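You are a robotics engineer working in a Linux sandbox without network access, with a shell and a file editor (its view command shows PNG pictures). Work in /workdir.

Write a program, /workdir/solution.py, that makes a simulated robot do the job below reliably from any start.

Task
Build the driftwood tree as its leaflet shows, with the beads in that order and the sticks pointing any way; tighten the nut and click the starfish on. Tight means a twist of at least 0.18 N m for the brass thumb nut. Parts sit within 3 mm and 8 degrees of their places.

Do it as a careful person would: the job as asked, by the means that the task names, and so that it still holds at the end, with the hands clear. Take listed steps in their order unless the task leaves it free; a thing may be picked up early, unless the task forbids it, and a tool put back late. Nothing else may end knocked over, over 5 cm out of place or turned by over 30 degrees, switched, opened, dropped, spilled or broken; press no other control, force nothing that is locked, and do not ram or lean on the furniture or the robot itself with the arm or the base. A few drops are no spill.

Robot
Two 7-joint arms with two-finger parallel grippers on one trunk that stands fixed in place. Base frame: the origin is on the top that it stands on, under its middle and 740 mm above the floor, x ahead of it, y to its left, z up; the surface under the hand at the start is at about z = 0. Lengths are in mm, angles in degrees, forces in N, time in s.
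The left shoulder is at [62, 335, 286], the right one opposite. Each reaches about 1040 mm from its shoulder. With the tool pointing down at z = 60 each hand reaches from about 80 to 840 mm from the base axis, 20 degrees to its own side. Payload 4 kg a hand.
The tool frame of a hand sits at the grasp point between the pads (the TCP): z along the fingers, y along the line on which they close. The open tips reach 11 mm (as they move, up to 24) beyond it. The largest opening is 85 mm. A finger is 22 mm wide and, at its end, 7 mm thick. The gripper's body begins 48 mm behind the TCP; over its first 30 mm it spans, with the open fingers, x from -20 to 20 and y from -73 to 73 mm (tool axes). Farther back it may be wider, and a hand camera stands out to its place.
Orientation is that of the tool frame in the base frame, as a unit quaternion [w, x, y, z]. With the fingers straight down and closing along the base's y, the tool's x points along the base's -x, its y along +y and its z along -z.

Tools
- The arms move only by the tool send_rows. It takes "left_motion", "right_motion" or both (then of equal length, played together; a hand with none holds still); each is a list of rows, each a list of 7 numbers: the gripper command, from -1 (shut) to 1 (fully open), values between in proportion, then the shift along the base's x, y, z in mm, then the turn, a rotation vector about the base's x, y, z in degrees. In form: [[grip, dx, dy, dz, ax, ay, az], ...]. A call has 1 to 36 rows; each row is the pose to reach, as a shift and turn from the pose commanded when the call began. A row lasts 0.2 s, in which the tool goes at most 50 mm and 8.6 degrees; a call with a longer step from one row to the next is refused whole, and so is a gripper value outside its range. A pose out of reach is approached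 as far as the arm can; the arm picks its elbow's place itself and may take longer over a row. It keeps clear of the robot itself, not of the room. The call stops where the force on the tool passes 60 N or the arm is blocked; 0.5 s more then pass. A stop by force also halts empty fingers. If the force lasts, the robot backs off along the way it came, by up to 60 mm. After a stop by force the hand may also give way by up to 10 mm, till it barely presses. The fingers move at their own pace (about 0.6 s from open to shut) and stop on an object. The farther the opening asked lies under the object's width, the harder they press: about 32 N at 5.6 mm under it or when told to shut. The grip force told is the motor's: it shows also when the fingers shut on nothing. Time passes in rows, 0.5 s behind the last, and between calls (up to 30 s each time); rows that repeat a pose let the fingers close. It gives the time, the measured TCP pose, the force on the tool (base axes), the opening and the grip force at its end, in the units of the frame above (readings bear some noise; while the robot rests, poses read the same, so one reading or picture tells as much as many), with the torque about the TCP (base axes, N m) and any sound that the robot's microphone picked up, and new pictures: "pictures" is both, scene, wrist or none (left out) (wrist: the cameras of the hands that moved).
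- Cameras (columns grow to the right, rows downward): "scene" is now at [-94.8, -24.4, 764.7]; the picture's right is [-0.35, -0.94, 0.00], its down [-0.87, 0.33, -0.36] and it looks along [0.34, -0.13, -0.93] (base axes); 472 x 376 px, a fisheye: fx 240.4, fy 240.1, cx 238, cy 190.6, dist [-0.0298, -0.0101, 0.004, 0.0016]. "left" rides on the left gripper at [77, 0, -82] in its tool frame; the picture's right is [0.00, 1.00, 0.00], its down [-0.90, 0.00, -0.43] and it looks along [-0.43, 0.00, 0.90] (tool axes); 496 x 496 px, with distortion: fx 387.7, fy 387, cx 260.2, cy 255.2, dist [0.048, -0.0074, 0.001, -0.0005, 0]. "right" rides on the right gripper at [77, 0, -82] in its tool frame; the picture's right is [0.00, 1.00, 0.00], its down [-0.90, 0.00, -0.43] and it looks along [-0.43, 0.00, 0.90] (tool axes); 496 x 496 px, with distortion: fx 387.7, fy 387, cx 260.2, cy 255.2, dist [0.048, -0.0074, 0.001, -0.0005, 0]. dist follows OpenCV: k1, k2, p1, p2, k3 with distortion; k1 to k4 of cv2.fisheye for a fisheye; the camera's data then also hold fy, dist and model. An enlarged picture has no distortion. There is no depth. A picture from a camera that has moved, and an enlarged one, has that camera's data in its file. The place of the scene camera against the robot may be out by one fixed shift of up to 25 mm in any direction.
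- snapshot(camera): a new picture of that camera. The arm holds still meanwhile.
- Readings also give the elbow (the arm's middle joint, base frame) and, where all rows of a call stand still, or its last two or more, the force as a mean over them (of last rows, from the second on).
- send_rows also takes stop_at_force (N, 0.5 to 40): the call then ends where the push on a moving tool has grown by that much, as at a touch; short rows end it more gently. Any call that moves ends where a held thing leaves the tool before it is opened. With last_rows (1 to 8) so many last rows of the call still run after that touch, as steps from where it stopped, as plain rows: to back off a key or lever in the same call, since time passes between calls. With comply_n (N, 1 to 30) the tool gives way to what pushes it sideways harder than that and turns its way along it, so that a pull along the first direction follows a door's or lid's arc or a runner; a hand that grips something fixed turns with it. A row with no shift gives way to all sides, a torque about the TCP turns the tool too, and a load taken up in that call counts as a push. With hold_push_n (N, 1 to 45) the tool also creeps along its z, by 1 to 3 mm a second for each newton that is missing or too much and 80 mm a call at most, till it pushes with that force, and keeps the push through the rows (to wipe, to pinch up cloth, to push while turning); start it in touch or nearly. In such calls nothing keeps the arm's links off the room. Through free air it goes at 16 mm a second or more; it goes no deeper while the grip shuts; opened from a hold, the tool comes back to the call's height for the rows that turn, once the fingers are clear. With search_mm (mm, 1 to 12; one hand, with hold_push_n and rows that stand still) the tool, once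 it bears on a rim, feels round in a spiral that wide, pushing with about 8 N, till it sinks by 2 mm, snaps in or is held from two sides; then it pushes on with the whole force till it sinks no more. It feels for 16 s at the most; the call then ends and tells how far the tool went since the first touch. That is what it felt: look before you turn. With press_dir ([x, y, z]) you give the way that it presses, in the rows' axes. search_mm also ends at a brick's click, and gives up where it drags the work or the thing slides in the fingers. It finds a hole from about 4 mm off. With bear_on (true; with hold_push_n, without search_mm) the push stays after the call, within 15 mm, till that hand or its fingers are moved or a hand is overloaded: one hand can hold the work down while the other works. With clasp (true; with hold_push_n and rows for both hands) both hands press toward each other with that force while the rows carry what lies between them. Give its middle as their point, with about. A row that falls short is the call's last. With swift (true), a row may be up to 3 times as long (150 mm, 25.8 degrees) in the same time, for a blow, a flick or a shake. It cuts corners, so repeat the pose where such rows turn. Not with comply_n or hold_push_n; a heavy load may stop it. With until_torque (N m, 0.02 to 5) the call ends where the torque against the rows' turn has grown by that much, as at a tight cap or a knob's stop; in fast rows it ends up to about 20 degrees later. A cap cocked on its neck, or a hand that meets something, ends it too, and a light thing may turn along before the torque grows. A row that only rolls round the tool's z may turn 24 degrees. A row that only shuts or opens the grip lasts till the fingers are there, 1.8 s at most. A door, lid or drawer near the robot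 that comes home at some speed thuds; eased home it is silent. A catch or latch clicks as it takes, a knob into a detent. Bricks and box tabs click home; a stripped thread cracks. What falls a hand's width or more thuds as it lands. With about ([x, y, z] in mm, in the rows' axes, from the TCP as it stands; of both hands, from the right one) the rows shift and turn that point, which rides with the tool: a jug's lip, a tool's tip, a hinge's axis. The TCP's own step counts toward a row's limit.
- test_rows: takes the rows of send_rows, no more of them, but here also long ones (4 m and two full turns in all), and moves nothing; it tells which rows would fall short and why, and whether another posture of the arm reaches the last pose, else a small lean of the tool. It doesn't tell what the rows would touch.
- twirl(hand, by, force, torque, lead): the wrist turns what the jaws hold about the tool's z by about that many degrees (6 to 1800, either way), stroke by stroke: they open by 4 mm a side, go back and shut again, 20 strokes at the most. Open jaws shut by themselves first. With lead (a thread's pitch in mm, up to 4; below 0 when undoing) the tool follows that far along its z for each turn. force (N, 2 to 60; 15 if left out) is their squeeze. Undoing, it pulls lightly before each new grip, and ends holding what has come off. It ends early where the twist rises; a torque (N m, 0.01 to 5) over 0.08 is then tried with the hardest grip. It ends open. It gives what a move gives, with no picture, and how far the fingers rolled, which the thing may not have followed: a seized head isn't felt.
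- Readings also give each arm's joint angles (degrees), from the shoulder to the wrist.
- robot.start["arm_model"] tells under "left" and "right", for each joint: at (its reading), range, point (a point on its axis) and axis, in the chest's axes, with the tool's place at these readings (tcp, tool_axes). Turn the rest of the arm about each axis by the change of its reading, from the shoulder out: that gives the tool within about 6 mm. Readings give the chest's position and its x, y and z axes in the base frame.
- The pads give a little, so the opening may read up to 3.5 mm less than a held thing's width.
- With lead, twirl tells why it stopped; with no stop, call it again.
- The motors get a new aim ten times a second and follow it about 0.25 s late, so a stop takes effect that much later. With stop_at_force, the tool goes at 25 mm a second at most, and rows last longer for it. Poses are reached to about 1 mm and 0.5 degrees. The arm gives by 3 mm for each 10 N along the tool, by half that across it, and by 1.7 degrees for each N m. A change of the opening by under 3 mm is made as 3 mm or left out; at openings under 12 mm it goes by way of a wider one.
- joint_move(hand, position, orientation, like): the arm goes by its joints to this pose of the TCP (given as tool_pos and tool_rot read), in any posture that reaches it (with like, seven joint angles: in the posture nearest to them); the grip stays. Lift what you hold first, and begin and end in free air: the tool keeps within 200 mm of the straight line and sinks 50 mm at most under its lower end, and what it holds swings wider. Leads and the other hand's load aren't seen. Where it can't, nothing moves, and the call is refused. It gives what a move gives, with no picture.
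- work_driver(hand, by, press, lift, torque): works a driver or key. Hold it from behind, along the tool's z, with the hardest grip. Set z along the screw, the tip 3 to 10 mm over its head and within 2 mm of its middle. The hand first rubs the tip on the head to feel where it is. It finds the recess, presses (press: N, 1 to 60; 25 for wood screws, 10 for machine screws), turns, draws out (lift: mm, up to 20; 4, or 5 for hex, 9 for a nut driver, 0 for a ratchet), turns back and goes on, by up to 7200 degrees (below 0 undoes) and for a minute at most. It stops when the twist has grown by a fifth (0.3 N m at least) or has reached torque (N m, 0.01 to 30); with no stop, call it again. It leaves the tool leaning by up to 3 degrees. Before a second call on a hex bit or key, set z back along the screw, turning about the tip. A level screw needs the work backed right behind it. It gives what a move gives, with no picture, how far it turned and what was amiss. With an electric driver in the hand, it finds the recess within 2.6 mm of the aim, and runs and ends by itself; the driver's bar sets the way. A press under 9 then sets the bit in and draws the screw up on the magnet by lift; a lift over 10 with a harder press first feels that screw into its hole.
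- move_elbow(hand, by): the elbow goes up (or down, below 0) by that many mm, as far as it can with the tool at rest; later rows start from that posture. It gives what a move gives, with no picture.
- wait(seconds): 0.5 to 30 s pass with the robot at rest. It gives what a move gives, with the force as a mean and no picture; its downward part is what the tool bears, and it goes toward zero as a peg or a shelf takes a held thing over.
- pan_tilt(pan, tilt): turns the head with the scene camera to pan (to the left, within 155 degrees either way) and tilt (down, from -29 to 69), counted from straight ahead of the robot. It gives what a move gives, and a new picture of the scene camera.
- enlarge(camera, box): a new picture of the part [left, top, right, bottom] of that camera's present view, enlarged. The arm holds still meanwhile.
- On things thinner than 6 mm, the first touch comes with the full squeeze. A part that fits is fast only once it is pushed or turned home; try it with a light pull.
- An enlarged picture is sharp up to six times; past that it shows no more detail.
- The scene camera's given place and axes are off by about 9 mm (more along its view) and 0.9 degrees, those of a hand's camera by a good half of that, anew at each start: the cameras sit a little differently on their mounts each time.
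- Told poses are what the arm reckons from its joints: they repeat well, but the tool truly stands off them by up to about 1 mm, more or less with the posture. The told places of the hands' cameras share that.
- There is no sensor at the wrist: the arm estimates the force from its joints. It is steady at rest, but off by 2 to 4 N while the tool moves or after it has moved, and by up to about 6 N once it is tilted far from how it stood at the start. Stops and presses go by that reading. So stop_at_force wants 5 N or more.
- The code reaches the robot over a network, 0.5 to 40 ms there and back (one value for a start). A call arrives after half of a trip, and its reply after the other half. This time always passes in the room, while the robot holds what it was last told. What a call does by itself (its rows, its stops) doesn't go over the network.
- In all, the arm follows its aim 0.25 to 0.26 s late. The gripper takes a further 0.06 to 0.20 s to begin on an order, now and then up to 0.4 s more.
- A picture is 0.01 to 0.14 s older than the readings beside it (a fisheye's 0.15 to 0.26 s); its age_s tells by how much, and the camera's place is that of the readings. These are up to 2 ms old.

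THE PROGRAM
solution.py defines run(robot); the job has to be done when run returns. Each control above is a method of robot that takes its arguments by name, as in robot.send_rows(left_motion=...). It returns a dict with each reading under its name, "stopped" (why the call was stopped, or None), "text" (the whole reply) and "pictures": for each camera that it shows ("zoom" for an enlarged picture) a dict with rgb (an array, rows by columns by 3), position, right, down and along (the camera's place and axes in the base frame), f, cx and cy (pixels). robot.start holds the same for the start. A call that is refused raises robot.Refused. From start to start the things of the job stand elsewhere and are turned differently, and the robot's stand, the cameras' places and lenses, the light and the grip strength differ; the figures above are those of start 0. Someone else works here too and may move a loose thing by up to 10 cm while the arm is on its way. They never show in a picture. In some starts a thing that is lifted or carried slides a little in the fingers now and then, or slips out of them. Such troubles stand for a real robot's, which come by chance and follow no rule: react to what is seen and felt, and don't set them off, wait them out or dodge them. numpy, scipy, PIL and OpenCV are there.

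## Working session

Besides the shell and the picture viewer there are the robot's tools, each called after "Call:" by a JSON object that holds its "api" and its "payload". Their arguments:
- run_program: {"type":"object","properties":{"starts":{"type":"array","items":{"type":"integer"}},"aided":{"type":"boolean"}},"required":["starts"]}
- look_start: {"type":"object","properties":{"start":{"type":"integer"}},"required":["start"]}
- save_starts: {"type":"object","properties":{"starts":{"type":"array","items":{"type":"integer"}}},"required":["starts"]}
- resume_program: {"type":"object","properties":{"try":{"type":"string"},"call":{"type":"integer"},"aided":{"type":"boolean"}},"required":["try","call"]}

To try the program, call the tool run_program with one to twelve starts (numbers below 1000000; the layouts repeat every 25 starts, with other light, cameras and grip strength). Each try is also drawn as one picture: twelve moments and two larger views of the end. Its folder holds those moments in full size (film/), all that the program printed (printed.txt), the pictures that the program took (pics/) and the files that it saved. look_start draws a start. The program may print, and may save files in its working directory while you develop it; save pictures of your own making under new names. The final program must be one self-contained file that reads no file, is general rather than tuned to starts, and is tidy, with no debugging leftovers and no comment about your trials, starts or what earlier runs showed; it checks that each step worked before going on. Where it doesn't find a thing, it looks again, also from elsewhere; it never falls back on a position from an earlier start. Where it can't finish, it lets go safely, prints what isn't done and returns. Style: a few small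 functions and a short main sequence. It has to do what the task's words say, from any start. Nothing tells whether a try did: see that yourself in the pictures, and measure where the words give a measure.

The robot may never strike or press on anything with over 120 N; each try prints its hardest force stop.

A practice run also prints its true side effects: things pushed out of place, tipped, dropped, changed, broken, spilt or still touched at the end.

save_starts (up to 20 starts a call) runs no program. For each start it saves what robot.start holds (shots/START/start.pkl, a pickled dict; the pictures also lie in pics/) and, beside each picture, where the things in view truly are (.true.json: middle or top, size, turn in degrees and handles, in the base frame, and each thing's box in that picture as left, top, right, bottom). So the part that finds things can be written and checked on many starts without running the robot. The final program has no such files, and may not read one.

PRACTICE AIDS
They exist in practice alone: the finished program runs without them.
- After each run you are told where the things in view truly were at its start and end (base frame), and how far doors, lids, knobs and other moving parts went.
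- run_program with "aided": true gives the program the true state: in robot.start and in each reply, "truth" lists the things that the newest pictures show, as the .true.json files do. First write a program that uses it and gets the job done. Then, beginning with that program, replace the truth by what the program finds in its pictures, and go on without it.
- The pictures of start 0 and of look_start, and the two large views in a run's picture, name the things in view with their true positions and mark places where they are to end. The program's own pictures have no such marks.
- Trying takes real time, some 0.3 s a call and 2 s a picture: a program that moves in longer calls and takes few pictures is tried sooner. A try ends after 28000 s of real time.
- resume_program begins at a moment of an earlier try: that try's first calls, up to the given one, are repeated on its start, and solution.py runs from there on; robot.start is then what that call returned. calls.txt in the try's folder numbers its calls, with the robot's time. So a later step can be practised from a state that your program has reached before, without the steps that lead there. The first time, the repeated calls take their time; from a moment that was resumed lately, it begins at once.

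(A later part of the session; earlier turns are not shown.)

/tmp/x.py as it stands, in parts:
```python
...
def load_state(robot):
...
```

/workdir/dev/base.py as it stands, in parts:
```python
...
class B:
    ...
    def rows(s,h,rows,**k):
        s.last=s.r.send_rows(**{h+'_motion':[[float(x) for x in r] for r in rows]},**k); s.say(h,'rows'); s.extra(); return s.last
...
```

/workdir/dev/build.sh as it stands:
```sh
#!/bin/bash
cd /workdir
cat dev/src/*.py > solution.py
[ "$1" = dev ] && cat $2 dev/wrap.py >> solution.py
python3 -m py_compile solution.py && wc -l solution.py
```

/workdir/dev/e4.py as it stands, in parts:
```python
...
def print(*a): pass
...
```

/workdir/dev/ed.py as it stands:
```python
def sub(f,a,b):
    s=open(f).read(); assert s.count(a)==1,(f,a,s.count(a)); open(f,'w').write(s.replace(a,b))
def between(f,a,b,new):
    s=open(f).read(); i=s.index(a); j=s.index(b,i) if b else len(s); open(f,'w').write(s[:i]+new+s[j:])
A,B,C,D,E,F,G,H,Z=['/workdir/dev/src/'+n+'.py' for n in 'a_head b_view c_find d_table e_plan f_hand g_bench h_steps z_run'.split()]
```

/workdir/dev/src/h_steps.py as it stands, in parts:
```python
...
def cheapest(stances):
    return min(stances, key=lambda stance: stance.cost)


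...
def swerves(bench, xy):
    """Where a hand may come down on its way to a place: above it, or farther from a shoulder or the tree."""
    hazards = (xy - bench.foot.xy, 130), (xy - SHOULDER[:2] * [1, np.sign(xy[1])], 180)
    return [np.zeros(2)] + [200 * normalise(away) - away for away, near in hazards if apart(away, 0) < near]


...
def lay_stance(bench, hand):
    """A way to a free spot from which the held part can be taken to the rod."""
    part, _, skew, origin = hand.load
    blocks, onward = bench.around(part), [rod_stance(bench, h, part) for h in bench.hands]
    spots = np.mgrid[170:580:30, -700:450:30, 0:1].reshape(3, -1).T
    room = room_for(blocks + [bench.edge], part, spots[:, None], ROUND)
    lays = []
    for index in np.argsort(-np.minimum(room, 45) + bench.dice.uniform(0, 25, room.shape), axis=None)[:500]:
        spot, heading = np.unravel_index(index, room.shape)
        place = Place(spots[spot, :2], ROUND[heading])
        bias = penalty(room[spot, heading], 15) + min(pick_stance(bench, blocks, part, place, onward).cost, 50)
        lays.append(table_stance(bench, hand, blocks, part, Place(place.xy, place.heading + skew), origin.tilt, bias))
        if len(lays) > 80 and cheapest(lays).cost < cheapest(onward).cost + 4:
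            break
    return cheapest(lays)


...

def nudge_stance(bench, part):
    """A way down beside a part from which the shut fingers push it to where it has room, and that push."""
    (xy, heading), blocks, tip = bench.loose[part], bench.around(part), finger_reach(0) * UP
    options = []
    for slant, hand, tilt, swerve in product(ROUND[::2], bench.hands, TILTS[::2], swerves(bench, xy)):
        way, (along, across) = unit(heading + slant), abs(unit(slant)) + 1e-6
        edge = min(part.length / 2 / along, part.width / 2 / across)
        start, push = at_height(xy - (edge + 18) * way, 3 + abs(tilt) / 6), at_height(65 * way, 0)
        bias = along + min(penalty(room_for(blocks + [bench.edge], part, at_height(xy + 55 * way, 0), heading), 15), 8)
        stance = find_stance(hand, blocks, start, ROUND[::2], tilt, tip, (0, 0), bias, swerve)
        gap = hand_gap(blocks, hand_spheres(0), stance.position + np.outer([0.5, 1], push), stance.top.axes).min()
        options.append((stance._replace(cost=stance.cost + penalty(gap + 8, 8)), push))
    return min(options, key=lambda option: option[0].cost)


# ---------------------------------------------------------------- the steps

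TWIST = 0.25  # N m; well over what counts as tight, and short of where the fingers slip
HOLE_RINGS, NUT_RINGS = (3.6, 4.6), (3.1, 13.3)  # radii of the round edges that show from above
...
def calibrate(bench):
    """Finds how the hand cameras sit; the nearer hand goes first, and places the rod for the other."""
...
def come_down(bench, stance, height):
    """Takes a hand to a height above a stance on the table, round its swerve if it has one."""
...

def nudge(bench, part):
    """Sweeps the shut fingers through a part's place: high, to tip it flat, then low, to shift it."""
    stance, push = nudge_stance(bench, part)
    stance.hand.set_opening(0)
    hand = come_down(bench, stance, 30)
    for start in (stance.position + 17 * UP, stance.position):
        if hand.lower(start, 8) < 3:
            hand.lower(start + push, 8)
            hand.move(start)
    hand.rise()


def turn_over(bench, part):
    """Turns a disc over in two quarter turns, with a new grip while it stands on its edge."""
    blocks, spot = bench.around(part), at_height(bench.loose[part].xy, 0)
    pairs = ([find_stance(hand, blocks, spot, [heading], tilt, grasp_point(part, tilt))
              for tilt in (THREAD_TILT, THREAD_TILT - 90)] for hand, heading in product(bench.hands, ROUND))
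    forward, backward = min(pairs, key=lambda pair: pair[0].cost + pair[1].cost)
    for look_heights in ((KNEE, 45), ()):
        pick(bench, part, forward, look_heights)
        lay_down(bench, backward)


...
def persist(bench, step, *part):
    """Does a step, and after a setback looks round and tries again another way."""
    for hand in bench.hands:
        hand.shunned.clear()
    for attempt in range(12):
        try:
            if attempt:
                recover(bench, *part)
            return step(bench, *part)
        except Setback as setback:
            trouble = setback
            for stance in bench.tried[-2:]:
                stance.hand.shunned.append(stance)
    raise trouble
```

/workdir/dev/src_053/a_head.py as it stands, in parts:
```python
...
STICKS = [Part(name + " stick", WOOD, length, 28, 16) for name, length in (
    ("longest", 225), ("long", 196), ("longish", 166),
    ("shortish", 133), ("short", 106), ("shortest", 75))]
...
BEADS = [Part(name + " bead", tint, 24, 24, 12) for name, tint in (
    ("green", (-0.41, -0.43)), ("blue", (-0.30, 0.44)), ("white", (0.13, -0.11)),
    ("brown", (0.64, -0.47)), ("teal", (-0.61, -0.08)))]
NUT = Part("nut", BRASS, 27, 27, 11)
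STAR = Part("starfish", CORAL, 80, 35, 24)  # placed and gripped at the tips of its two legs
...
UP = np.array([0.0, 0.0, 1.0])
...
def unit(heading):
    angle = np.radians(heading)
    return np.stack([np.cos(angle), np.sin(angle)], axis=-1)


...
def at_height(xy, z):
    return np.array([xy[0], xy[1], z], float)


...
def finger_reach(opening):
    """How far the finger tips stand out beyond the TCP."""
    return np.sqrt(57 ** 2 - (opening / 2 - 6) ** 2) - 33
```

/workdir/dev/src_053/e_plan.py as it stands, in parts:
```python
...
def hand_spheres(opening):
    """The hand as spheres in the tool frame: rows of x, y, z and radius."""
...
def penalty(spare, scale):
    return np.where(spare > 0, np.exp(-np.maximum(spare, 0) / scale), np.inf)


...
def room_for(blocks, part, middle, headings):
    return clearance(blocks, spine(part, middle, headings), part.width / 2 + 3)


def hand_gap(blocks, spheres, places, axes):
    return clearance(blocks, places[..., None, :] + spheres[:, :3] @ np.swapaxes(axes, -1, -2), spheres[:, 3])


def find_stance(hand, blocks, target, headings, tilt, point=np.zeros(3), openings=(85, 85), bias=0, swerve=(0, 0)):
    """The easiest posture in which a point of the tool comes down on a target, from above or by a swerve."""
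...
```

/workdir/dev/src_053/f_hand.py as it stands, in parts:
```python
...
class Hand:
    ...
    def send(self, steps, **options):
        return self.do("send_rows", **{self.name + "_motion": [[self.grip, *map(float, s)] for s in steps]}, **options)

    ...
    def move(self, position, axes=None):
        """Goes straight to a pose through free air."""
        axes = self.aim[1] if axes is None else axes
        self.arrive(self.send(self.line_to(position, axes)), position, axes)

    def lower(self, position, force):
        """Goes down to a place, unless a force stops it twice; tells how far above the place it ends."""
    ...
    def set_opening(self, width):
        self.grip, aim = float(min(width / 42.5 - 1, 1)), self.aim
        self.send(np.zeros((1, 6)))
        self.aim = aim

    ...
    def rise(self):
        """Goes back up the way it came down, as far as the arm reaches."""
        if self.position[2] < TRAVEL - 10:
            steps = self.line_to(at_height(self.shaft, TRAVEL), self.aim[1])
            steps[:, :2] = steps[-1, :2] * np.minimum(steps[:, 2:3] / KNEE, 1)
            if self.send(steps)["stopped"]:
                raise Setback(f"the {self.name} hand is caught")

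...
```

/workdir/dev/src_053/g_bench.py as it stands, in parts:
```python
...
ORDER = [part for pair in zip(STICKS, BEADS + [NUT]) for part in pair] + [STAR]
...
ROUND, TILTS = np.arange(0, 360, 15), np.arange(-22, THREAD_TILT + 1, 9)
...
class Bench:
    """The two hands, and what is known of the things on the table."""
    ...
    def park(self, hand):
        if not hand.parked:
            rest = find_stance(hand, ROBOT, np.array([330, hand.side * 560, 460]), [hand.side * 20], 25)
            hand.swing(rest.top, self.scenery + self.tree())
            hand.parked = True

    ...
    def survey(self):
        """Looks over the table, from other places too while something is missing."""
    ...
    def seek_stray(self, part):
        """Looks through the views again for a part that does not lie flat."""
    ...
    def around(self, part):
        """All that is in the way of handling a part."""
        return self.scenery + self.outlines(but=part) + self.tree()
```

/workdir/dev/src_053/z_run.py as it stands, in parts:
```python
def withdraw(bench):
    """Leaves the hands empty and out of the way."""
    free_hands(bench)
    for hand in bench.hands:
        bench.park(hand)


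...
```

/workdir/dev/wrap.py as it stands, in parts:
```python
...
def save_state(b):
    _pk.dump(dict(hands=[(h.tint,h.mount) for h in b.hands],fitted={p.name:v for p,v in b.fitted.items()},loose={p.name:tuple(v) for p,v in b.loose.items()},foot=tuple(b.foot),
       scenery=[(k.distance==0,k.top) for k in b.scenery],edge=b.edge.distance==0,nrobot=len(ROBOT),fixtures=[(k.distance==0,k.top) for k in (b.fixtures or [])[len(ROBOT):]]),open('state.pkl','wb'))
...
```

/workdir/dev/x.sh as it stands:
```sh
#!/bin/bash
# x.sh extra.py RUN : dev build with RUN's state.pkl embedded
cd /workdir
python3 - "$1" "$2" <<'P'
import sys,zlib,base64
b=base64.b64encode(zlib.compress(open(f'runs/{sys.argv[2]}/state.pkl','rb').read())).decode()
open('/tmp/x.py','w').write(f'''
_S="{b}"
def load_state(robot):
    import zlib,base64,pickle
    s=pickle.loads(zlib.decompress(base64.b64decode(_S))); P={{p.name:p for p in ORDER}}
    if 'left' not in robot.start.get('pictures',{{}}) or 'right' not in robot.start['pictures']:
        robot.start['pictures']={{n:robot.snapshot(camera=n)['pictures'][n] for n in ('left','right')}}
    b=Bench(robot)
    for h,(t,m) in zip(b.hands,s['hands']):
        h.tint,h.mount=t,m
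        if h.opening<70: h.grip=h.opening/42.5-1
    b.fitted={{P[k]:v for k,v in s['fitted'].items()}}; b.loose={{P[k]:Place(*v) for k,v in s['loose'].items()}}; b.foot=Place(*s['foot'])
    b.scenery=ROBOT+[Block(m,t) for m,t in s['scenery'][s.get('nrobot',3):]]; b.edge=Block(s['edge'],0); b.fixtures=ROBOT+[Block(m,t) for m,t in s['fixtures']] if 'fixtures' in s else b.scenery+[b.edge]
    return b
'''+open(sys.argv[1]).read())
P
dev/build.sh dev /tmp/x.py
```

View /workdir/runs/053_start823/film.png

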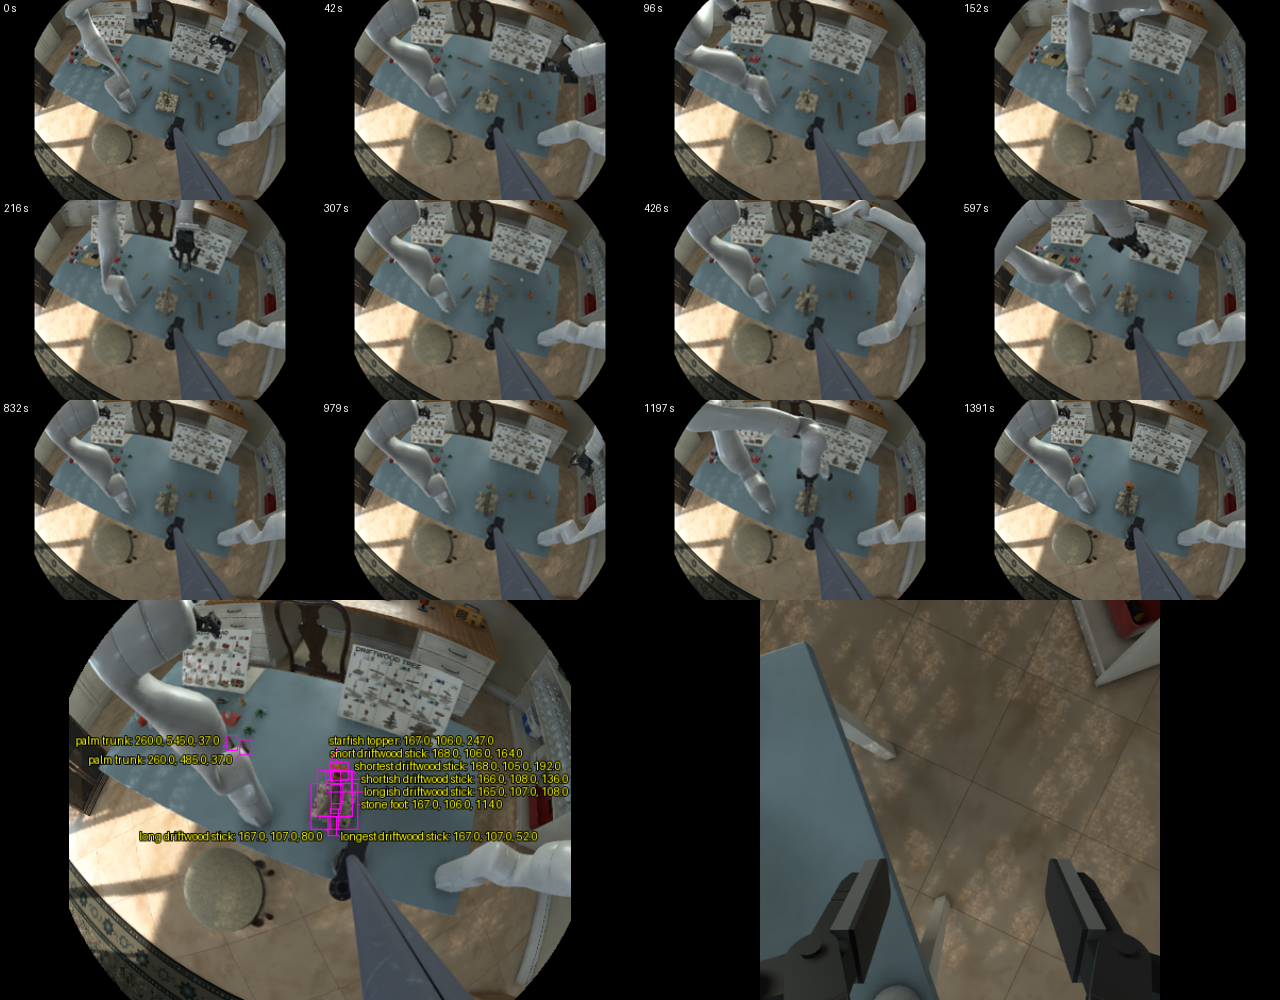

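```bash
cd /workdir; cat > dev/edit1.py <<'E'
from ed import *
between(H,'def nudge_stance','\n\n# ---------------------------------------------------------------- the steps','''def nudge_stance(bench, part):
    """A way for the shut fingers to shift a part to where it has room: stance, shift, and whether by its top."""
    (xy, heading), blocks, tip = bench.loose[part], bench.around(part), finger_reach(0) * UP
    options = []
    for slant, hand, tilt, swerve, on_top in product(ROUND[::2], bench.hands, TILTS[::2], swerves(bench, xy), (0, 1)):
        way, (along, across) = unit(heading + slant), abs(unit(slant)) + 1e-6
        edge = min(part.length / 2 / along, part.width / 2 / across)
        start = at_height(xy, part.height) if on_top else at_height(xy - (edge + 18) * way, 3)
        room = room_for(blocks + [bench.edge], part, at_height(xy + np.outer([25, 55], way), 0), heading) + [12, 0]
        bias = (2 if on_top else along) + min(penalty(room.min(), 15), 8)
        stance = find_stance(hand, blocks, start + abs(tilt) / 6 * UP, ROUND[::2], tilt, tip, (0, 0), bias, swerve)
        shift = at_height(65 * way, 0)
        gap = hand_gap(blocks, hand_spheres(0), stance.position + np.outer([0.5, 1], shift), stance.top.axes).min()
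        options.append((stance._replace(cost=stance.cost + penalty(gap + 8, 8)), shift, on_top))
    return min(options, key=lambda option: option[0].cost)
''')
sub(H,'at_height(xy + np.outer([25, 55], way), 0), heading)','np.outer([25, 55], at_height(way, 0)) + at_height(xy, 0), heading)')
between(H,'def nudge(bench','def turn_over','''def nudge(bench, part):
    """Drags a part by its top, or sweeps the shut fingers through its place: high, to tip it flat, then low."""
    stance, shift, on_top = nudge_stance(bench, part)
    stance.hand.set_opening(0)
    hand = come_down(bench, stance, 30)
    if on_top:
        hand.lower(stance.position, 6)
        hand.send(np.outer(np.linspace(0, 1, 20) ** 2, np.r_[shift, 0, 0, 0]), hold_push_n=8, press_dir=[0, 0, -1])
    else:
        for start in (stance.position + 17 * UP, stance.position):
            if hand.lower(start, 8) < 3:
                hand.lower(start + shift, 8)
                hand.move(start)
    hand.rise()


''')
E
cd dev; python3 edit1.py; cd ..
cat > dev/e_drag.py <<'E'
def tell(robot,*names):
    r=robot.snapshot(camera='scene')
    return [(t['name'],t['centre'],t['yaw'],t['tilt']) for t in r['truth'] if any(t['name'].startswith(n) for n in names)]
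def run(robot):
    robot.start['pictures']={n:robot.snapshot(camera=n)['pictures'][n] for n in ('left','right')}
    b=Bench(robot)
    for h in b.hands: h.rise()
    for h in b.hands: b.park(h)
    T={t['name'].replace('driftwood ',''):t for t in robot.snapshot(camera='scene')['truth']}
    print([(k,t['centre'],t['yaw']) for k,t in T.items() if 'stick' in k])
    for p in ORDER[:8]: b.fitted[p]=T[p.name]['yaw'] if p in STICKS else 0
    b.survey(); calibrate(b); print({p.name:v for p,v in b.loose.items()},b.foot)
    p=ORDER[8]
    if p not in b.loose: b.seek_stray(p)
    save_state(b)
    nudge(b,p)
    for h in b.hands: b.park(h)
    print(tell(robot,'short d','stone'))
E
dev/build.sh dev dev/e_drag.py
```

```text
1331 solution.py
```

Call:
{"api": "resume_program", "payload": {"try": "053_start809", "call": 310, "aided": true}}

```text
start 809: the program ran to its end; ended at 685 s after 67 calls; force stops 0; side effects: none; picture: runs/054_start809/film.png
truly, at the start (base frame, mm): stone foot middle [333.0, 3.0, 114.0], turned -92.0 degrees; longest driftwood stick middle [444.0, 217.0, 8.0], turned 77.0 degrees; green sea glass bead middle [440.0, -126.0, 6.0], turned 174.0 degrees; long driftwood stick middle [193.0, -225.0, 8.0], turned 85.0 degrees; blue sea glass bead middle [406.0, -343.0, 6.0], turned -167.0 degrees; longish driftwood stick middle [220.0, 290.0, 8.0], turned 47.0 degrees; white sea glass bead middle [401.0, -232.0, 6.0], turned 108.0 degrees; shortish driftwood stick middle [522.0, -280.0, 8.0], turned -139.0 degrees; brown sea glass bead middle [333.0, -135.0, 6.0], turned 79.0 degrees; short driftwood stick middle [184.0, -31.0, 8.0], turned 72.0 degrees; teal sea glass bead middle [365.0, 120.0, 6.0], turned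 -85.0 degrees; shortest driftwood stick middle [275.0, 126.0, 8.0], turned 169.0 degrees; brass thumb nut middle [452.0, 25.0, 6.0], turned 10.0 degrees; starfish topper middle [315.0, -222.0, 8.0], turned -39.0 degrees; driftwood tree leaflet middle [631.0, 10.0, 133.0], turned -90.0 degrees
truly, at the end (base frame, mm): stone foot middle [282.0, -12.0, 114.0], turned -91.0 degrees; longest driftwood stick middle [282.0, -12.0, 52.0], turned 46.0 degrees; long driftwood stick middle [282.0, -11.0, 80.0], turned -29.0 degrees; longish driftwood stick middle [281.0, -11.0, 108.0], turned 59.0 degrees; shortish driftwood stick middle [282.0, -11.0, 136.0], turned -45.0 degrees; brown sea glass bead middle [282.0, -12.0, 150.0], turned 112.0 degrees; short driftwood stick middle [148.0, -61.0, 8.0], turned 75.0 degrees; shortest driftwood stick middle [275.0, 126.0, 8.0], turned 169.0 degrees; starfish topper middle [316.0, -223.0, 8.0], turned -39.0 degrees; palm trunk middle [260.0, 545.0, 37.0], turned -90.0 degrees; palm trunk middle [260.0, 485.0, 37.0], turned -90.0 degrees; palm crown middle [350.0, 519.0, 15.0], turned -90.0 degrees
[('longest stick', [282.0, -12.0, 52.0], 46.0), ('long stick', [282.0, -11.0, 80.0], -29.0), ('longish stick', [281.0, -11.0, 108.0], 59.0), ('shortish stick', [282.0, -11.0, 136.0], -45.0), ('short stick', [184.0, -31.0, 8.0], 72.0), ('shortest stick', [275.0, 126.0, 8.0], 169.0)]
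{'nut': Place(xy=array([453.57718915,  25.27660612]), heading=0), 'shortest stick': Place(xy=array([277.14134693, 125.26784503]), heading=172.1256433429863), 'teal bead': Place(xy=array([365.72575783, 120.20446755]), heading=0), 'starfish': Place(xy=array([ 325.26535892, -209.70078946]), heading=np.float64(50.683347922788045)), 'short stick': Place(xy=array([191.36800678, -32.18746812]), heading=70.26520007696651)} Place(xy=array([282.04990332, -12.37930676]), heading=0)
[('stone foot', [282.0, -12.0, 114.0], -91.0, 0), ('short driftwood stick', [148.0, -61.0, 8.0], 75.0, 0)]
```

```bash
cd /workdir; tail -16 runs/054_start809/dev.txt | cut -c1-330; tail -14 runs/054_start809/calls.txt
```

```text
51 l rise<swing<go<_go<circle_rod t 633.0 [288.   19.7 360.4] w 85.1 F [ 0.8  1.1 -0.1] q [ 16  15 -49  84  11  85 130] 
52 l hop<swing<go<_go<circle_rod t 646.2 [252.9   4.2 359.5] w 85.1 F [ 0.4  1.  -1. ] q [  58    9   -2   87    0   84 -119] 
    sight_rod [281.4 -13.2]
54 l move<circle_rod<calibrate t 647.4 [252.9   4.  271.8] w 85.1 F [0.3 1.  0.2] q [  57   12   -2  100    1   68 -120] 
    sight_rod [280.5 -14. ]
    fit_mount [ 2.1 -1.5  2.6 -0.1 -0.3 -0.3] [282.  -12.4]
56 l set_opening<nudge t 658.7 [252.8   4.1 272.2] w 0.0 F [0.3 0.7 0.6] q [  57   12   -2  100    1   68 -120] 
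   stance left cost 4.6 head 210.0 tilt -22 [183.7 -36.6  41.6] [ 47  26 -63  81  37 103  42]
57 l rise<swing<go<_go<come_down t 659.8 [252.9   4.2 360.2] w 0.0 F [-0.3  0.8 -0.9] q [  57    9   -2   87    0   84 -120] 
58 l hop<swing<go<_go<come_down t 668.7 [183.7 -36.6 360.1] w 0.0 F [-0.6  1.7  0.3] q [ 49  26 -60  81  37 102  43] 
59 l move<come_down<nudge t 671.4 [183.5 -36.5  71.1] w 0.0 F [-1.3  0.7  1.3] q [ 56  48 -47 108  56  68  15] 
60 l lower<nudge t 673.1 [184.  -36.6  42.5] w 0.0 F [0.  0.6 4.4] q [ 58  51 -45 109  59  65  12] 
61 l nudge t 677.7 [134.4 -77.2  42.9] w 0.0 F [-0.1  5.3 10.4] q [ 66  54 -45 101  56  70  12] 
62 l rise<nudge t 680.5 [183.3 -37.1 357.4] w 0.0 F [-1.5  1.7 -0.2] q [ 49  26 -60  81  37 102  43] 
63 l hop<swing<park t 685.3 [330.  560.2 460.2] w 0.0 F [-1.6  0.5  0.7] q [-10 -14  30  94  -2  74  21] 
rss 206
364 633.0 s send_rows
365 646.2 s joint_move
366 646.3 s enlarge
367 647.4 s send_rows
368 647.5 s enlarge
369 658.7 s send_rows
370 659.8 s send_rows
371 668.7 s joint_move
372 671.4 s send_rows
373 673.1 s send_rows
374 677.7 s send_rows
375 680.5 s send_rows
376 685.3 s joint_move
377 685.3 s snapshot
```

```bash
cd /workdir; cat > dev/t_slip.py <<'E'
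import glob,re,pickle,os,numpy as np
n=0;rows=[]
for f in sorted(glob.glob('/workdir/runs/0[2-9]*/dev.txt')):
    run=f.split('/')[-2]
    if int(run[:3]) not in (29,33,36,37,42,45,50,52) and int(run[:3])<55: continue
    n+=1; t0=0
    sp=f.replace('dev.txt','state.pkl'); foot=pickle.load(open(sp,'rb'))['foot'][0] if os.path.exists(sp) else np.zeros(2)
    for l in open(f):
        m=re.match(r'(\d+) ([lr]) (\S+) t ([\d.]+) \[(.*?)\] w ([\d.]+)',l)
        if not m: continue
        t=float(m[4]); w=float(m[6]); p=np.array(m[5].split(),float)
        if m[3].startswith('set_opening<pick') and 10<w<35.5: t0=t; w0=w
        if 'left the tool' in l: rows.append('%s w%.0f dt%.0f z%.0f d%.0f %s'%(run[-3:],w0,t-t0,p[2],np.linalg.norm(p[:2]-foot),m[3].split('<')[0]))
print(n,len(rows)); print(' | '.join(rows))
E
python3 dev/t_slip.py
```

```text
88 57
207 w26 dt1 z109 d352 move | 207 w26 dt3 z360 d386 move | 207 w26 dt2 z207 d216 move | 207 w33 dt1 z130 d211 move | 207 w33 dt40 z318 d193 hop | 212 w26 dt7 z358 d359 hop | 212 w33 dt2 z185 d194 move | 212 w33 dt1 z150 d233 move | 300 w33 dt9 z361 d233 hop | 307 w26 dt2 z193 d361 move | 307 w33 dt8 z136 d212 move | 309 w33 dt8 z226 d297 move | 311 w26 dt3 z354 d268 move | 311 w33 dt1 z136 d526 move | 311 w32 dt35 z462 d532 hop | 313 w26 dt7 z445 d151 hop | 313 w27 dt1 z130 d244 move | 318 w26 dt1 z144 d269 move | 311 w27 dt1 z138 d222 rise | 319 w26 dt1 z122 d338 rise | 319 w26 dt10 z50 d280 move | 321 w26 dt1 z129 d452 rise | 321 w27 dt1 z146 d223 rise | 329 w27 dt1 z130 d428 rise | 334 w26 dt12 z50 d353 move | 334 w27 dt7 z384 d119 hop | 336 w33 dt3 z353 d469 rise | 351 w26 dt1 z123 d203 rise | 351 w26 dt7 z366 d346 hop | 359 w26 dt1 z130 d314 rise | 359 w26 dt3 z360 d142 rise | 359 w26 dt4 z365 d292 hop | 363 w26 dt3 z360 d358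 rise | 363 w33 dt3 z346 d224 rise | 363 w34 dt12 z388 d226 hop | 366 w26 dt5 z354 d555 hop | 366 w26 dt5 z368 d198 hop | 406 w26 dt2 z298 d250 rise | 406 w26 dt1 z164 d132 rise | 418 w26 dt1 z143 d389 rise | 509 w26 dt1 z125 d286 rise | 509 w27 dt5 z359 d137 hop | 509 w33 dt10 z361 d270 hop | 513 w26 dt1 z165 d123 rise | 606 w26 dt3 z333 d132 rise | 611 w26 dt1 z129 d263 rise | 612 w26 dt2 z165 d410 rise | 612 w26 dt3 z360 d401 rise | 623 w26 dt2 z193 d355 rise | 623 w26 dt2 z206 d358 rise | 623 w26 dt16 z298 d151 hop | 624 w27 dt2 z194 d258 rise | 711 w26 dt3 z360 d247 rise | 711 w33 dt1 z136 d467 rise | 712 w33 dt2 z186 d192 rise | 717 w26 dt2 z218 d199 rise | 721 w26 dt1 z131 d219 rise
```

```bash
cd /workdir
cat > dev/edit1.py <<'E'
from ed import *
sub(H,'''    """A way to a free spot from which the held part can be taken to the rod."""''','''    """A way to a free spot, well in from the table's edge, from which the held part can be taken to the rod."""''')
sub(H,'''    room = room_for(blocks + [bench.edge], part, spots[:, None], ROUND)
''','''    room = np.minimum(*(room_for(b, part, spots[:, None], ROUND) / k for b, k in ((blocks, 1), ([bench.edge], 4))))
''')
sub(H,'range(12)','range(20)')
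E
cd dev; python3 edit1.py; cd ..
cat > dev/e_drag.py <<'E'
def tell(robot,*names):
    r=robot.snapshot(camera='scene')
    return [(t['name'],t['centre'],t['yaw'],t['tilt']) for t in r['truth'] if any(t['name'].startswith(n) for n in names)]
def shove(b,part,to):
    xy=b.loose[part].xy; to=np.array(to,float); tip=finger_reach(0)*UP; blocks=b.around(part)
    def both(h,hd,t):
        s=[find_stance(h,blocks,at_height(p,part.height+abs(t)/6),[hd],t,tip,(0,0)) for p in (xy,to)]
        return s[0]._replace(cost=s[0].cost+s[1].cost)
    st=cheapest(both(h,hd,t) for h in b.hands for hd in ROUND[::2] for t in (-22,0,25,45))
    st.hand.set_opening(0); hand=come_down(b,st,30); hand.lower(st.position-10*UP,6)
    hand.send(np.outer(np.linspace(0,1,30)**2,np.r_[to-xy,0,0,0,0]),hold_push_n=8,press_dir=[0,0,-1])
    hand.move(hand.position-25*hand.axes[:,2]); hand.rise()
def run(robot):
    b=load_state(robot)
    for h in b.hands: h.rise()
    b.loose[STAR]=b.loose[STAR]
    shove(b,BEADS[4],(325,58)); shove(b,NUT,(355,-5)); shove(b,STAR,(290,-85))
    for h in b.hands: b.park(h)
    print(tell(robot,'teal','brass','star','stone'))
    for p in ORDER[8:]:
        persist(b,fit,p); print(_N[0],'done',p.name)
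    withdraw(b)
E
dev/x.sh dev/e_drag.py 054_start809
```

```text
1349 solution.py
```

Call:
{"api": "resume_program", "payload": {"try": "053_start809", "call": 310, "aided": true}}

```text
start 809: the program ran to its end; ended at 593 s after 19 calls; force stops 0; side effects: none; picture: runs/055_start809/film.png
truly, at the start (base frame, mm): stone foot middle [333.0, 3.0, 114.0], turned -92.0 degrees; longest driftwood stick middle [444.0, 217.0, 8.0], turned 77.0 degrees; green sea glass bead middle [440.0, -126.0, 6.0], turned 174.0 degrees; long driftwood stick middle [193.0, -225.0, 8.0], turned 85.0 degrees; blue sea glass bead middle [406.0, -343.0, 6.0], turned -167.0 degrees; longish driftwood stick middle [220.0, 290.0, 8.0], turned 47.0 degrees; white sea glass bead middle [401.0, -232.0, 6.0], turned 108.0 degrees; shortish driftwood stick middle [522.0, -280.0, 8.0], turned -139.0 degrees; brown sea glass bead middle [333.0, -135.0, 6.0], turned 79.0 degrees; short driftwood stick middle [184.0, -31.0, 8.0], turned 72.0 degrees; teal sea glass bead middle [365.0, 120.0, 6.0], turned -85.0 degrees; shortest driftwood stick middle [275.0, 126.0, 8.0], turned 169.0 degrees; brass thumb nut middle [452.0, 25.0, 6.0], turned 10.0 degrees; starfish topper middle [315.0, -222.0, 8.0], turned -39.0 degrees; driftwood tree leaflet middle [631.0, 10.0, 133.0], turned -90.0 degrees
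truly, at the end (base frame, mm): stone foot middle [281.0, -12.0, 114.0], turned -91.0 degrees; longest driftwood stick middle [281.0, -12.0, 52.0], turned 45.0 degrees; long driftwood stick middle [282.0, -12.0, 80.0], turned -30.0 degrees; longish driftwood stick middle [281.0, -11.0, 108.0], turned 59.0 degrees; shortish driftwood stick middle [282.0, -12.0, 136.0], turned -45.0 degrees; short driftwood stick middle [184.0, -31.0, 8.0], turned 72.0 degrees; shortest driftwood stick middle [275.0, 126.0, 8.0], turned 169.0 degrees; starfish topper middle [316.0, -223.0, 8.0], turned -39.0 degrees; driftwood tree leaflet middle [631.0, 10.0, 133.0], turned -90.0 degrees
17 the left arm did not get through (out of reach)
^^^^^^^^^^^^^^^^^^^^^^^^^^^^^^^^^^^^^^
  File "solution.py", line 624, in arrive
    raise Setback(f"the {self.name} arm did not get through ({reply['stopped'] or 'out of reach'})")
<run_path>.Setback: the left arm did not get through (out of reach)
```

```bash
cd /workdir; grep -v "^  File\|^    " runs/055_start809/dev.txt | cut -c1-250 | head -24; sed -i 's/hand.move(hand.position-25\*hand.axes\[:,2\]); hand.rise()/hand.send([np.r_[-25*hand.axes[:,2],0,0,0]]); hand.rise()/' dev/e_drag.py; dev/x.sh dev/e_drag.py 054_start809
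```

```text
1 r set_opening<shove t 536.6 [288.6 -20.9 359.9] w 0.0 F [-0.7 -2.1 -0.7] q [ -8  23 -38  94 -34  84 114] 
   stance right cost 18.4 head 330.0 tilt 45 [351.2 128.6  36.2] [  71   41  -21   56   54  106 -114]
2 l hop<swing<park<go<_go t 537.5 [330.  559.2 460.2] w 55.7 F [0.9 1.  0.4] q [-53 -10  -1  93 -13  76  33] 
3 r hop<swing<go<_go<come_down t 549.8 [351.4 128.7 359.7] w 0.0 F [0.2 0.4 1.2] q [  71   40  -19   57   53  105 -114] 
4 r move<come_down<shove t 552.4 [351.1 129.5  66.2] w 0.0 F [-1.7  1.4  1.7] q [  70   60  -18   77   58   79 -142] 
5 r lower<shove t 554.5 [351.6 128.8  35.8] w 0.0 F [-1.5  0.8  3.4] q [  71   63  -17   77   58   77 -144] stopped in row 2 (right hand): the force on the tool changed by as much as was asked; the commanded pose now lies on the row's line, as far al
6 r lower<shove t 555.5 [351.4 128.8  35.8] w 0.0 F [-1.1  0.9  2.2] q [  71   63  -16   77   58   76 -144] stopped in row 1 (right hand): the force on the tool changed by as much as was asked; the commanded pose now lies on the row's line, as far al
7 r shove t 562.1 [309.6  67.5  31.4] w 0.0 F [-1.2  3.5  1.4] q [  73   58  -16   93   58   71 -155] 
8 r move<shove t 562.8 [294.9  74.1  48.4] w 0.0 F [-0.1  0.9  0. ] q [  75   56  -17   92   56   74 -154] 
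9 r rise<shove t 565.5 [351.7 127.  359.5] w 0.0 F [-0.5  1.1  0.3] q [  71   40  -18   57   52  104 -114] 
10 l set_opening<shove t 567.6 [330.  559.2 460.1] w 0.0 F [0.9 0.9 0.5] q [-53 -10  -1  93 -13  76  33] 
   stance left cost 16.7 head 210.0 tilt 25 [462.2  30.3  36.6] [ 16  38 -21  50 -10 105 114]
11 r hop<swing<park<go<_go t 575.0 [ 329.9 -559.7  460.5] w 0.0 F [ 0.5  0.1 -0.2] q [ -8 -14  31  94  -1  75  20] 
12 l hop<swing<go<_go<come_down t 579.9 [461.9  29.9 360.5] w 0.0 F [ 1.6  1.5 -2.3] q [ 15  39 -23  49  -8 105 114] 
13 l move<come_down<shove t 582.4 [461.6  30.1  66.6] w 0.0 F [1.2 0.9 0.3] q [ 13  53 -21  79  -5  64 125] 
14 l lower<shove t 584.5 [462.4  30.8  37.6] w 0.0 F [1.6 1.3 2.2] q [ 14  56 -20  80  -5  60 126] stopped in row 2 (left hand): the force on the tool changed by as much as was asked; the commanded pose now lies on the row's line, as far along as the
15 l lower<shove t 585.5 [462.7  30.3  37.6] w 0.0 F [2.2 0.1 0.6] q [ 14  56 -20  79  -5  60 126] stopped in row 1 (left hand): the force on the tool changed by as much as was asked; the commanded pose now lies on the row's line, as far along as the
16 l shove t 592.1 [366.4  -1.   37.4] w 0.0 F [4.9 0.8 7.9] q [ 18  50 -23  96  -7  47 120] 
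17 l move<shove t 592.8 [373.4   5.1  55.3] w 0.0 F [ 1.7  1.6 -1.8] q [ 17  49 -24  95  -6  51 120] 
   SETBACK the left arm did not get through (out of reach)
Traceback (most recent call last):
<run_path>.Setback: the left arm did not get through (out of reach)

rss 173
1349 solution.py
```

Call:
{"api": "resume_program", "payload": {"try": "053_start809", "call": 310, "aided": true}}

```text
start 809: the program ran to its end; ended at 2265 s after 763 calls; force stops 0; side effects: none; picture: runs/056_start809/film.png
truly, at the start (base frame, mm): stone foot middle [333.0, 3.0, 114.0], turned -92.0 degrees; longest driftwood stick middle [444.0, 217.0, 8.0], turned 77.0 degrees; green sea glass bead middle [440.0, -126.0, 6.0], turned 174.0 degrees; long driftwood stick middle [193.0, -225.0, 8.0], turned 85.0 degrees; blue sea glass bead middle [406.0, -343.0, 6.0], turned -167.0 degrees; longish driftwood stick middle [220.0, 290.0, 8.0], turned 47.0 degrees; white sea glass bead middle [401.0, -232.0, 6.0], turned 108.0 degrees; shortish driftwood stick middle [522.0, -280.0, 8.0], turned -139.0 degrees; brown sea glass bead middle [333.0, -135.0, 6.0], turned 79.0 degrees; short driftwood stick middle [184.0, -31.0, 8.0], turned 72.0 degrees; teal sea glass bead middle [365.0, 120.0, 6.0], turned -85.0 degrees; shortest driftwood stick middle [275.0, 126.0, 8.0], turned 169.0 degrees; brass thumb nut middle [452.0, 25.0, 6.0], turned 10.0 degrees; starfish topper middle [315.0, -222.0, 8.0], turned -39.0 degrees; driftwood tree leaflet middle [631.0, 10.0, 133.0], turned -90.0 degrees
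truly, at the end (base frame, mm): stone foot middle [280.0, -9.0, 114.0], turned -91.0 degrees; longest driftwood stick middle [281.0, -10.0, 52.0], turned 60.0 degrees; long driftwood stick middle [281.0, -9.0, 80.0], turned -25.0 degrees; longish driftwood stick middle [280.0, -9.0, 108.0], turned 83.0 degrees; shortish driftwood stick middle [281.0, -9.0, 136.0], turned -22.0 degrees; short driftwood stick middle [281.0, -10.0, 164.0], turned -31.0 degrees; shortest driftwood stick middle [281.0, -10.0, 192.0], turned -55.0 degrees; brass thumb nut middle [280.0, -9.0, 205.0], turned -43.0 degrees; starfish topper middle [280.0, -9.0, 247.0], turned -90.0 degrees; palm trunk middle [260.0, 545.0, 37.0], turned -90.0 degrees; palm trunk middle [260.0, 485.0, 37.0], turned -90.0 degrees; palm crown middle [350.0, 519.0, 15.0], turned -90.0 degrees
[('stone foot', [281.0, -10.0, 114.0], -91.0, 0), ('brass thumb nut', [357.0, -5.0, 6.0], 9.0, 0), ('starfish topper', [280.0, -103.0, 8.0], -43.0, 97)]
27 no arm finds a free way there
101 no arm finds a free way there
134 it cannot be gripped as it lies
204 done short stick
228 done teal bead
258 done shortest stick
258 no arm finds a free way there
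288 it is not where it was
344 it cannot be gripped as it lies
379 the fingers met something
407 the right arm did not get through (out of reach)
445 the fingers met something
474 the left arm did not get through (out of reach)
504 it is not where it was
536 it cannot be gripped as it lies
602 done nut
602 no arm finds a free way there
633 no arm finds a free way there
671 it cannot be gripped as it lies
758 done starfish
```

```bash
cd /workdir; awk '$1+0>=258 && $1+0<=560 || /stance|SETBACK/' runs/056_start809/dev.txt | awk 'BEGIN{p=0} /^258 /{p=1} /^560 /{p=0} p' | grep -v "tour\|park" | awk '/stance/{s=$0;next} {if(s!="" && $0 !~ /SETBACK/)print s; s=""; print}' | cut -c1-200 | head -120
```

```text
(no output)
```

```bash
cd /workdir; python3 - <<'E'
import re
L=open('runs/056_start809/dev.txt').read().split('\n'); n=0; st=None
for l in L:
    m=re.match(r'(\d+) ',l)
    if m: n=int(m[1])
    if not 257<=n<=560: continue
    if 'stance' in l[:12]: st=l; continue
    if 'tour' in l or 'park' in l: 
        if 'tour' in l: st=None
        continue
    if st: print(st[:120]); st=None
    print(re.sub(r'q \[.*?\]','',l)[:190])
E
```

```text
257 r rise<thread<fit<persist t 1072.1 [288.3 -21.2 360.4] w 56.0 F [-2.4 -2.5 -1.3]  
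    tops_the_tree True
   stance left cost inf head 0.0 tilt -22 [361.4  -4.   27.2] [ 10  53 -92  57  35 115 -83]
   SETBACK no arm finds a free way there
259 r set_opening<let_go<free_hands<recover<persist t 1074.9 [288.4 -21.2 359.9] w 72.0 F [-2.5 -2.7 -1.3]  
   stance left cost 15.4 head 195.0 tilt 41 [367.7  -3.   26.2] [ 13  43 -40  55 -11 109 114]
285 l hop<swing<go<_go<pick t 1132.8 [367.8  -3.  360.1] w 85.1 F [3.6 1.  0.2]  
286 l set_opening<pick<fetch<thread<fit t 1133.6 [367.9  -2.8 360.1] w 85.1 F [3.6 0.9 0.1]  
287 l move<pick<fetch<thread<fit t 1135.7 [367.1  -2.9 175.6] w 85.1 F [3.1 1.6 1. ]  
   SETBACK it is not where it was
289 l set_opening<let_go<free_hands<recover<persist t 1136.5 [367.1  -3.1 175.9] w 85.1 F [3.1 1.6 0.9]  
290 l rise<free_hands<recover<persist t 1138.4 [367.8  -2.4 360.4] w 85.1 F [ 3.2  1.7 -1.6]  
338 l set_opening<nudge<fetch<thread<fit t 1246.3 [329.7 560.1 460.1] w 0.0 F [-2.   2.9  1.3]  
   stance left cost 4.5 head 30.0 tilt -22 [366.7  -0.1  36.6] [ 18  27 -28  69  -9  93 -74]
340 l hop<swing<go<_go<come_down t 1255.7 [366.4  -0.5 359.7] w 0.0 F [2.5 1.6 0.4]  
341 l move<come_down<nudge<fetch<thread t 1258.4 [366.3  -0.4  66.7] w 0.0 F [2.3 1.  0. ]  
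342 l lower<nudge<fetch<thread<fit t 1260.2 [366.9  -0.1  37.3] w 0.0 F [1.6 1.9 2.7]  
343 l nudge<fetch<thread<fit<persist t 1264.7 [421.2  30.2  26.7] w 0.0 F [-2.9 -2.5  8.6]  
344 l rise<nudge<fetch<thread<fit t 1267.6 [368.5   2.6 356.5] w 0.0 F [2.  0.6 0.3]  
   SETBACK it cannot be gripped as it lies
345 l set_opening<let_go<free_hands<recover<persist t 1268.8 [368.5   2.5 356.2] w 16.0 F [1.9 0.5 0.6]  
   stance left cost 17.5 head 195.0 tilt 41 [369.7   0.1  26.2] [ 13  43 -40  55 -11 109 114]
370 l hop<swing<go<_go<pick t 1322.1 [369.2   0.1 360.4] w 85.1 F [ 3.7  2.2 -0.3]  
371 l set_opening<pick<fetch<thread<fit t 1322.8 [369.3   0.4 360.5] w 85.1 F [ 3.8  2.1 -0.3]  
372 l move<pick<fetch<thread<fit t 1324.7 [369.1   0.1 175.6] w 85.1 F [3.2 0.3 1.4]  
374 l move<pick<fetch<thread<fit t 1326.1 [370.3  -0.9  70.7] w 85.1 F [2.6 0.6 1.8]  
376 l set_opening<pick<fetch<thread<fit t 1327.3 [370.1  -1.   70.7] w 41.6 F [2.8 0.4 1.8]  
377 l move<pick<fetch<thread<fit t 1328.0 [370.6  -0.6  42.9] w 41.6 F [2.1 0.3 1.2]  
378 l lower<pick<fetch<thread<fit t 1329.2 [371.3  -0.8  40. ] w 41.6 F [2.9 1.2 1.3]  stopped in row 1 (left hand): the force on the tool changed by as much as was asked; the commanded pose
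379 l lower<pick<fetch<thread<fit t 1330.2 [371.1  -1.1  40.1] w 41.6 F [3.  1.4 2.3]  stopped in row 1 (left hand): the force on the tool changed by as much as was asked; the commanded pose
   SETBACK the fingers met something
380 l set_opening<let_go<free_hands<recover<persist t 1331.6 [371.1  -1.2  40. ] w 57.6 F [2.7 0.9 0.8]  
381 l rise<free_hands<recover<persist t 1334.5 [368.4   0.2 360.6] w 57.6 F [ 2.   1.1 -1.4]  
405 r set_opening<nudge<fetch<thread<fit t 1383.5 [ 380.  -560.   449.5] w 0.0 F [-0.6  1.1  0.9]  
   stance right cost 4.8 head 180.0 tilt 32 [376.   -3.7  36.4] [ 20  43 -39  48   0 115 125]
406 r hop<swing<go<_go<come_down t 1390.2 [376.1  -3.7 360.3] w 0.0 F [ 0.  -3.6  0.3]  
407 r move<come_down<nudge<fetch<thread t 1392.8 [387.3  -1.1  87. ] w 0.0 F [11.7 -5.1 42. ]  
   SETBACK the right arm did not get through (out of reach)
408 r set_opening<let_go<free_hands<recover<persist t 1394.5 [387.2  -1.2  86.6] w 16.0 F [ 0.3 -3.2 -0.2]  
409 r rise<free_hands<recover<persist t 1397.1 [364.2  -6.2 339.8] w 16.0 F [ 0.9 -3.  -0.5]  
   stance left cost 19.3 head 195.0 tilt 41 [369.4   0.1  26.2] [ 13  43 -40  55 -11 109 114]
436 l hop<swing<go<_go<pick t 1452.3 [369.5   0.1 360.3] w 85.1 F [ 4.6  1.5 -0.5]  
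437 l set_opening<pick<fetch<thread<fit t 1453.1 [369.5   0.1 360.2] w 85.1 F [ 4.7  1.6 -0.5]  
438 l move<pick<fetch<thread<fit t 1455.0 [369.    0.2 176.3] w 85.1 F [3.2 0.9 1. ]  
440 l move<pick<fetch<thread<fit t 1456.4 [370.5  -1.4  70.4] w 85.1 F [3.5 1.3 1.6]  
442 l set_opening<pick<fetch<thread<fit t 1457.6 [370.5  -1.4  71.1] w 41.3 F [2.8 0.9 0.2]  
443 l move<pick<fetch<thread<fit t 1458.3 [370.7  -0.8  42.8] w 41.3 F [2.3 0.6 1.2]  
444 l lower<pick<fetch<thread<fit t 1459.4 [371.1  -0.7  39.5] w 41.3 F [3.3 0.3 1.5]  stopped in row 1 (left hand): the force on the tool changed by as much as was asked; the commanded pose
445 l lower<pick<fetch<thread<fit t 1460.5 [370.9  -0.9  39.6] w 41.3 F [3.1 1.8 2. ]  stopped in row 1 (left hand): the force on the tool changed by as much as was asked; the commanded pose
   SETBACK the fingers met something
446 l set_opening<let_go<free_hands<recover<persist t 1461.4 [370.2  -1.3  39.6] w 57.3 F [3.3 0.  0.5]  
447 l rise<free_hands<recover<persist t 1464.3 [367.9   0.2 360.2] w 57.3 F [ 2.4  1.3 -0.8]  
471 l set_opening<nudge<fetch<thread<fit t 1515.2 [329.9 559.7 460.2] w 0.0 F [-2.6  1.3  2.5]  
   stance left cost 4.9 head 30.0 tilt -22 [370.8   1.   36.6] [ 18  27 -27  68  -9  94 -74]
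473 l hop<swing<go<_go<come_down t 1526.6 [370.5   1.  359.7] w 0.0 F [ 2.2  1.7 -0.6]  
474 l move<come_down<nudge<fetch<thread t 1529.1 [377.9  -2.9  90.6] w 0.0 F [ 3.9  3.7 48.7]  
   SETBACK the left arm did not get through (out of reach)
475 l set_opening<let_go<free_hands<recover<persist t 1531.0 [378.2  -2.9  89.9] w 16.0 F [2.4 1.5 0.4]  
476 l rise<free_hands<recover<persist t 1533.3 [363.3   5.1 336.1] w 16.0 F [ 1.3  1.6 -1.4]  
   stance right cost 19.6 head 15.0 tilt -22 [364.8  -1.   27.2] [ 32  36 -22  53   0 112 -37]
501 r hop<swing<go<_go<pick t 1584.5 [364.9  -0.7 360.1] w 85.1 F [ 0.8 -3.5  1. ]  
502 r set_opening<pick<fetch<thread<fit t 1585.2 [365.   -1.  360.5] w 85.1 F [ 1.1 -3.4  0.9]  
503 r move<pick<fetch<thread<fit t 1587.1 [364.9  -1.1 176.8] w 85.1 F [ 0.5 -3.1  1.9]  
   SETBACK it is not where it was
505 r set_opening<let_go<free_hands<recover<persist t 1587.9 [364.9  -0.9 177.5] w 85.1 F [ 0.6 -3.2  1.9]  
506 r rise<free_hands<recover<persist t 1589.9 [364.6  -0.8 359.8] w 85.1 F [-0.4 -2.   0.5]  
531 r set_opening<nudge<fetch<thread<fit t 1639.8 [ 379.7 -560.4  450.1] w 0.0 F [-1.4  0.8  1.1]  
   stance right cost 5.8 head 180.0 tilt 32 [373.6  -2.1  36.4] [ 20  43 -39  49   0 115 124]
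532 r hop<swing<go<_go<come_down t 1646.5 [373.3  -2.3 360.2] w 0.0 F [ 0.9 -3.7  0.5]  
533 r move<come_down<nudge<fetch<thread t 1649.0 [373.2  -2.2  66.2] w 0.0 F [-0.4 -3.4  1.7]  
534 r lower<nudge<fetch<thread<fit t 1650.8 [372.8  -2.2  36.4] w 0.0 F [ 0.2 -2.1  3. ]  
535 r nudge<fetch<thread<fit<persist t 1655.3 [405.   53.3  36.3] w 0.0 F [-0.8 -6.9  8.6]  
536 r rise<nudge<fetch<thread<fit t 1658.8 [374.7  -0.8 355.6] w 0.0 F [ 0.5 -4.   0.3]  
   SETBACK it cannot be gripped as it lies
537 r set_opening<let_go<free_hands<recover<persist t 1659.7 [374.8  -0.8 355.6] w 16.0 F [ 0.5 -4.1  0.2]  
```

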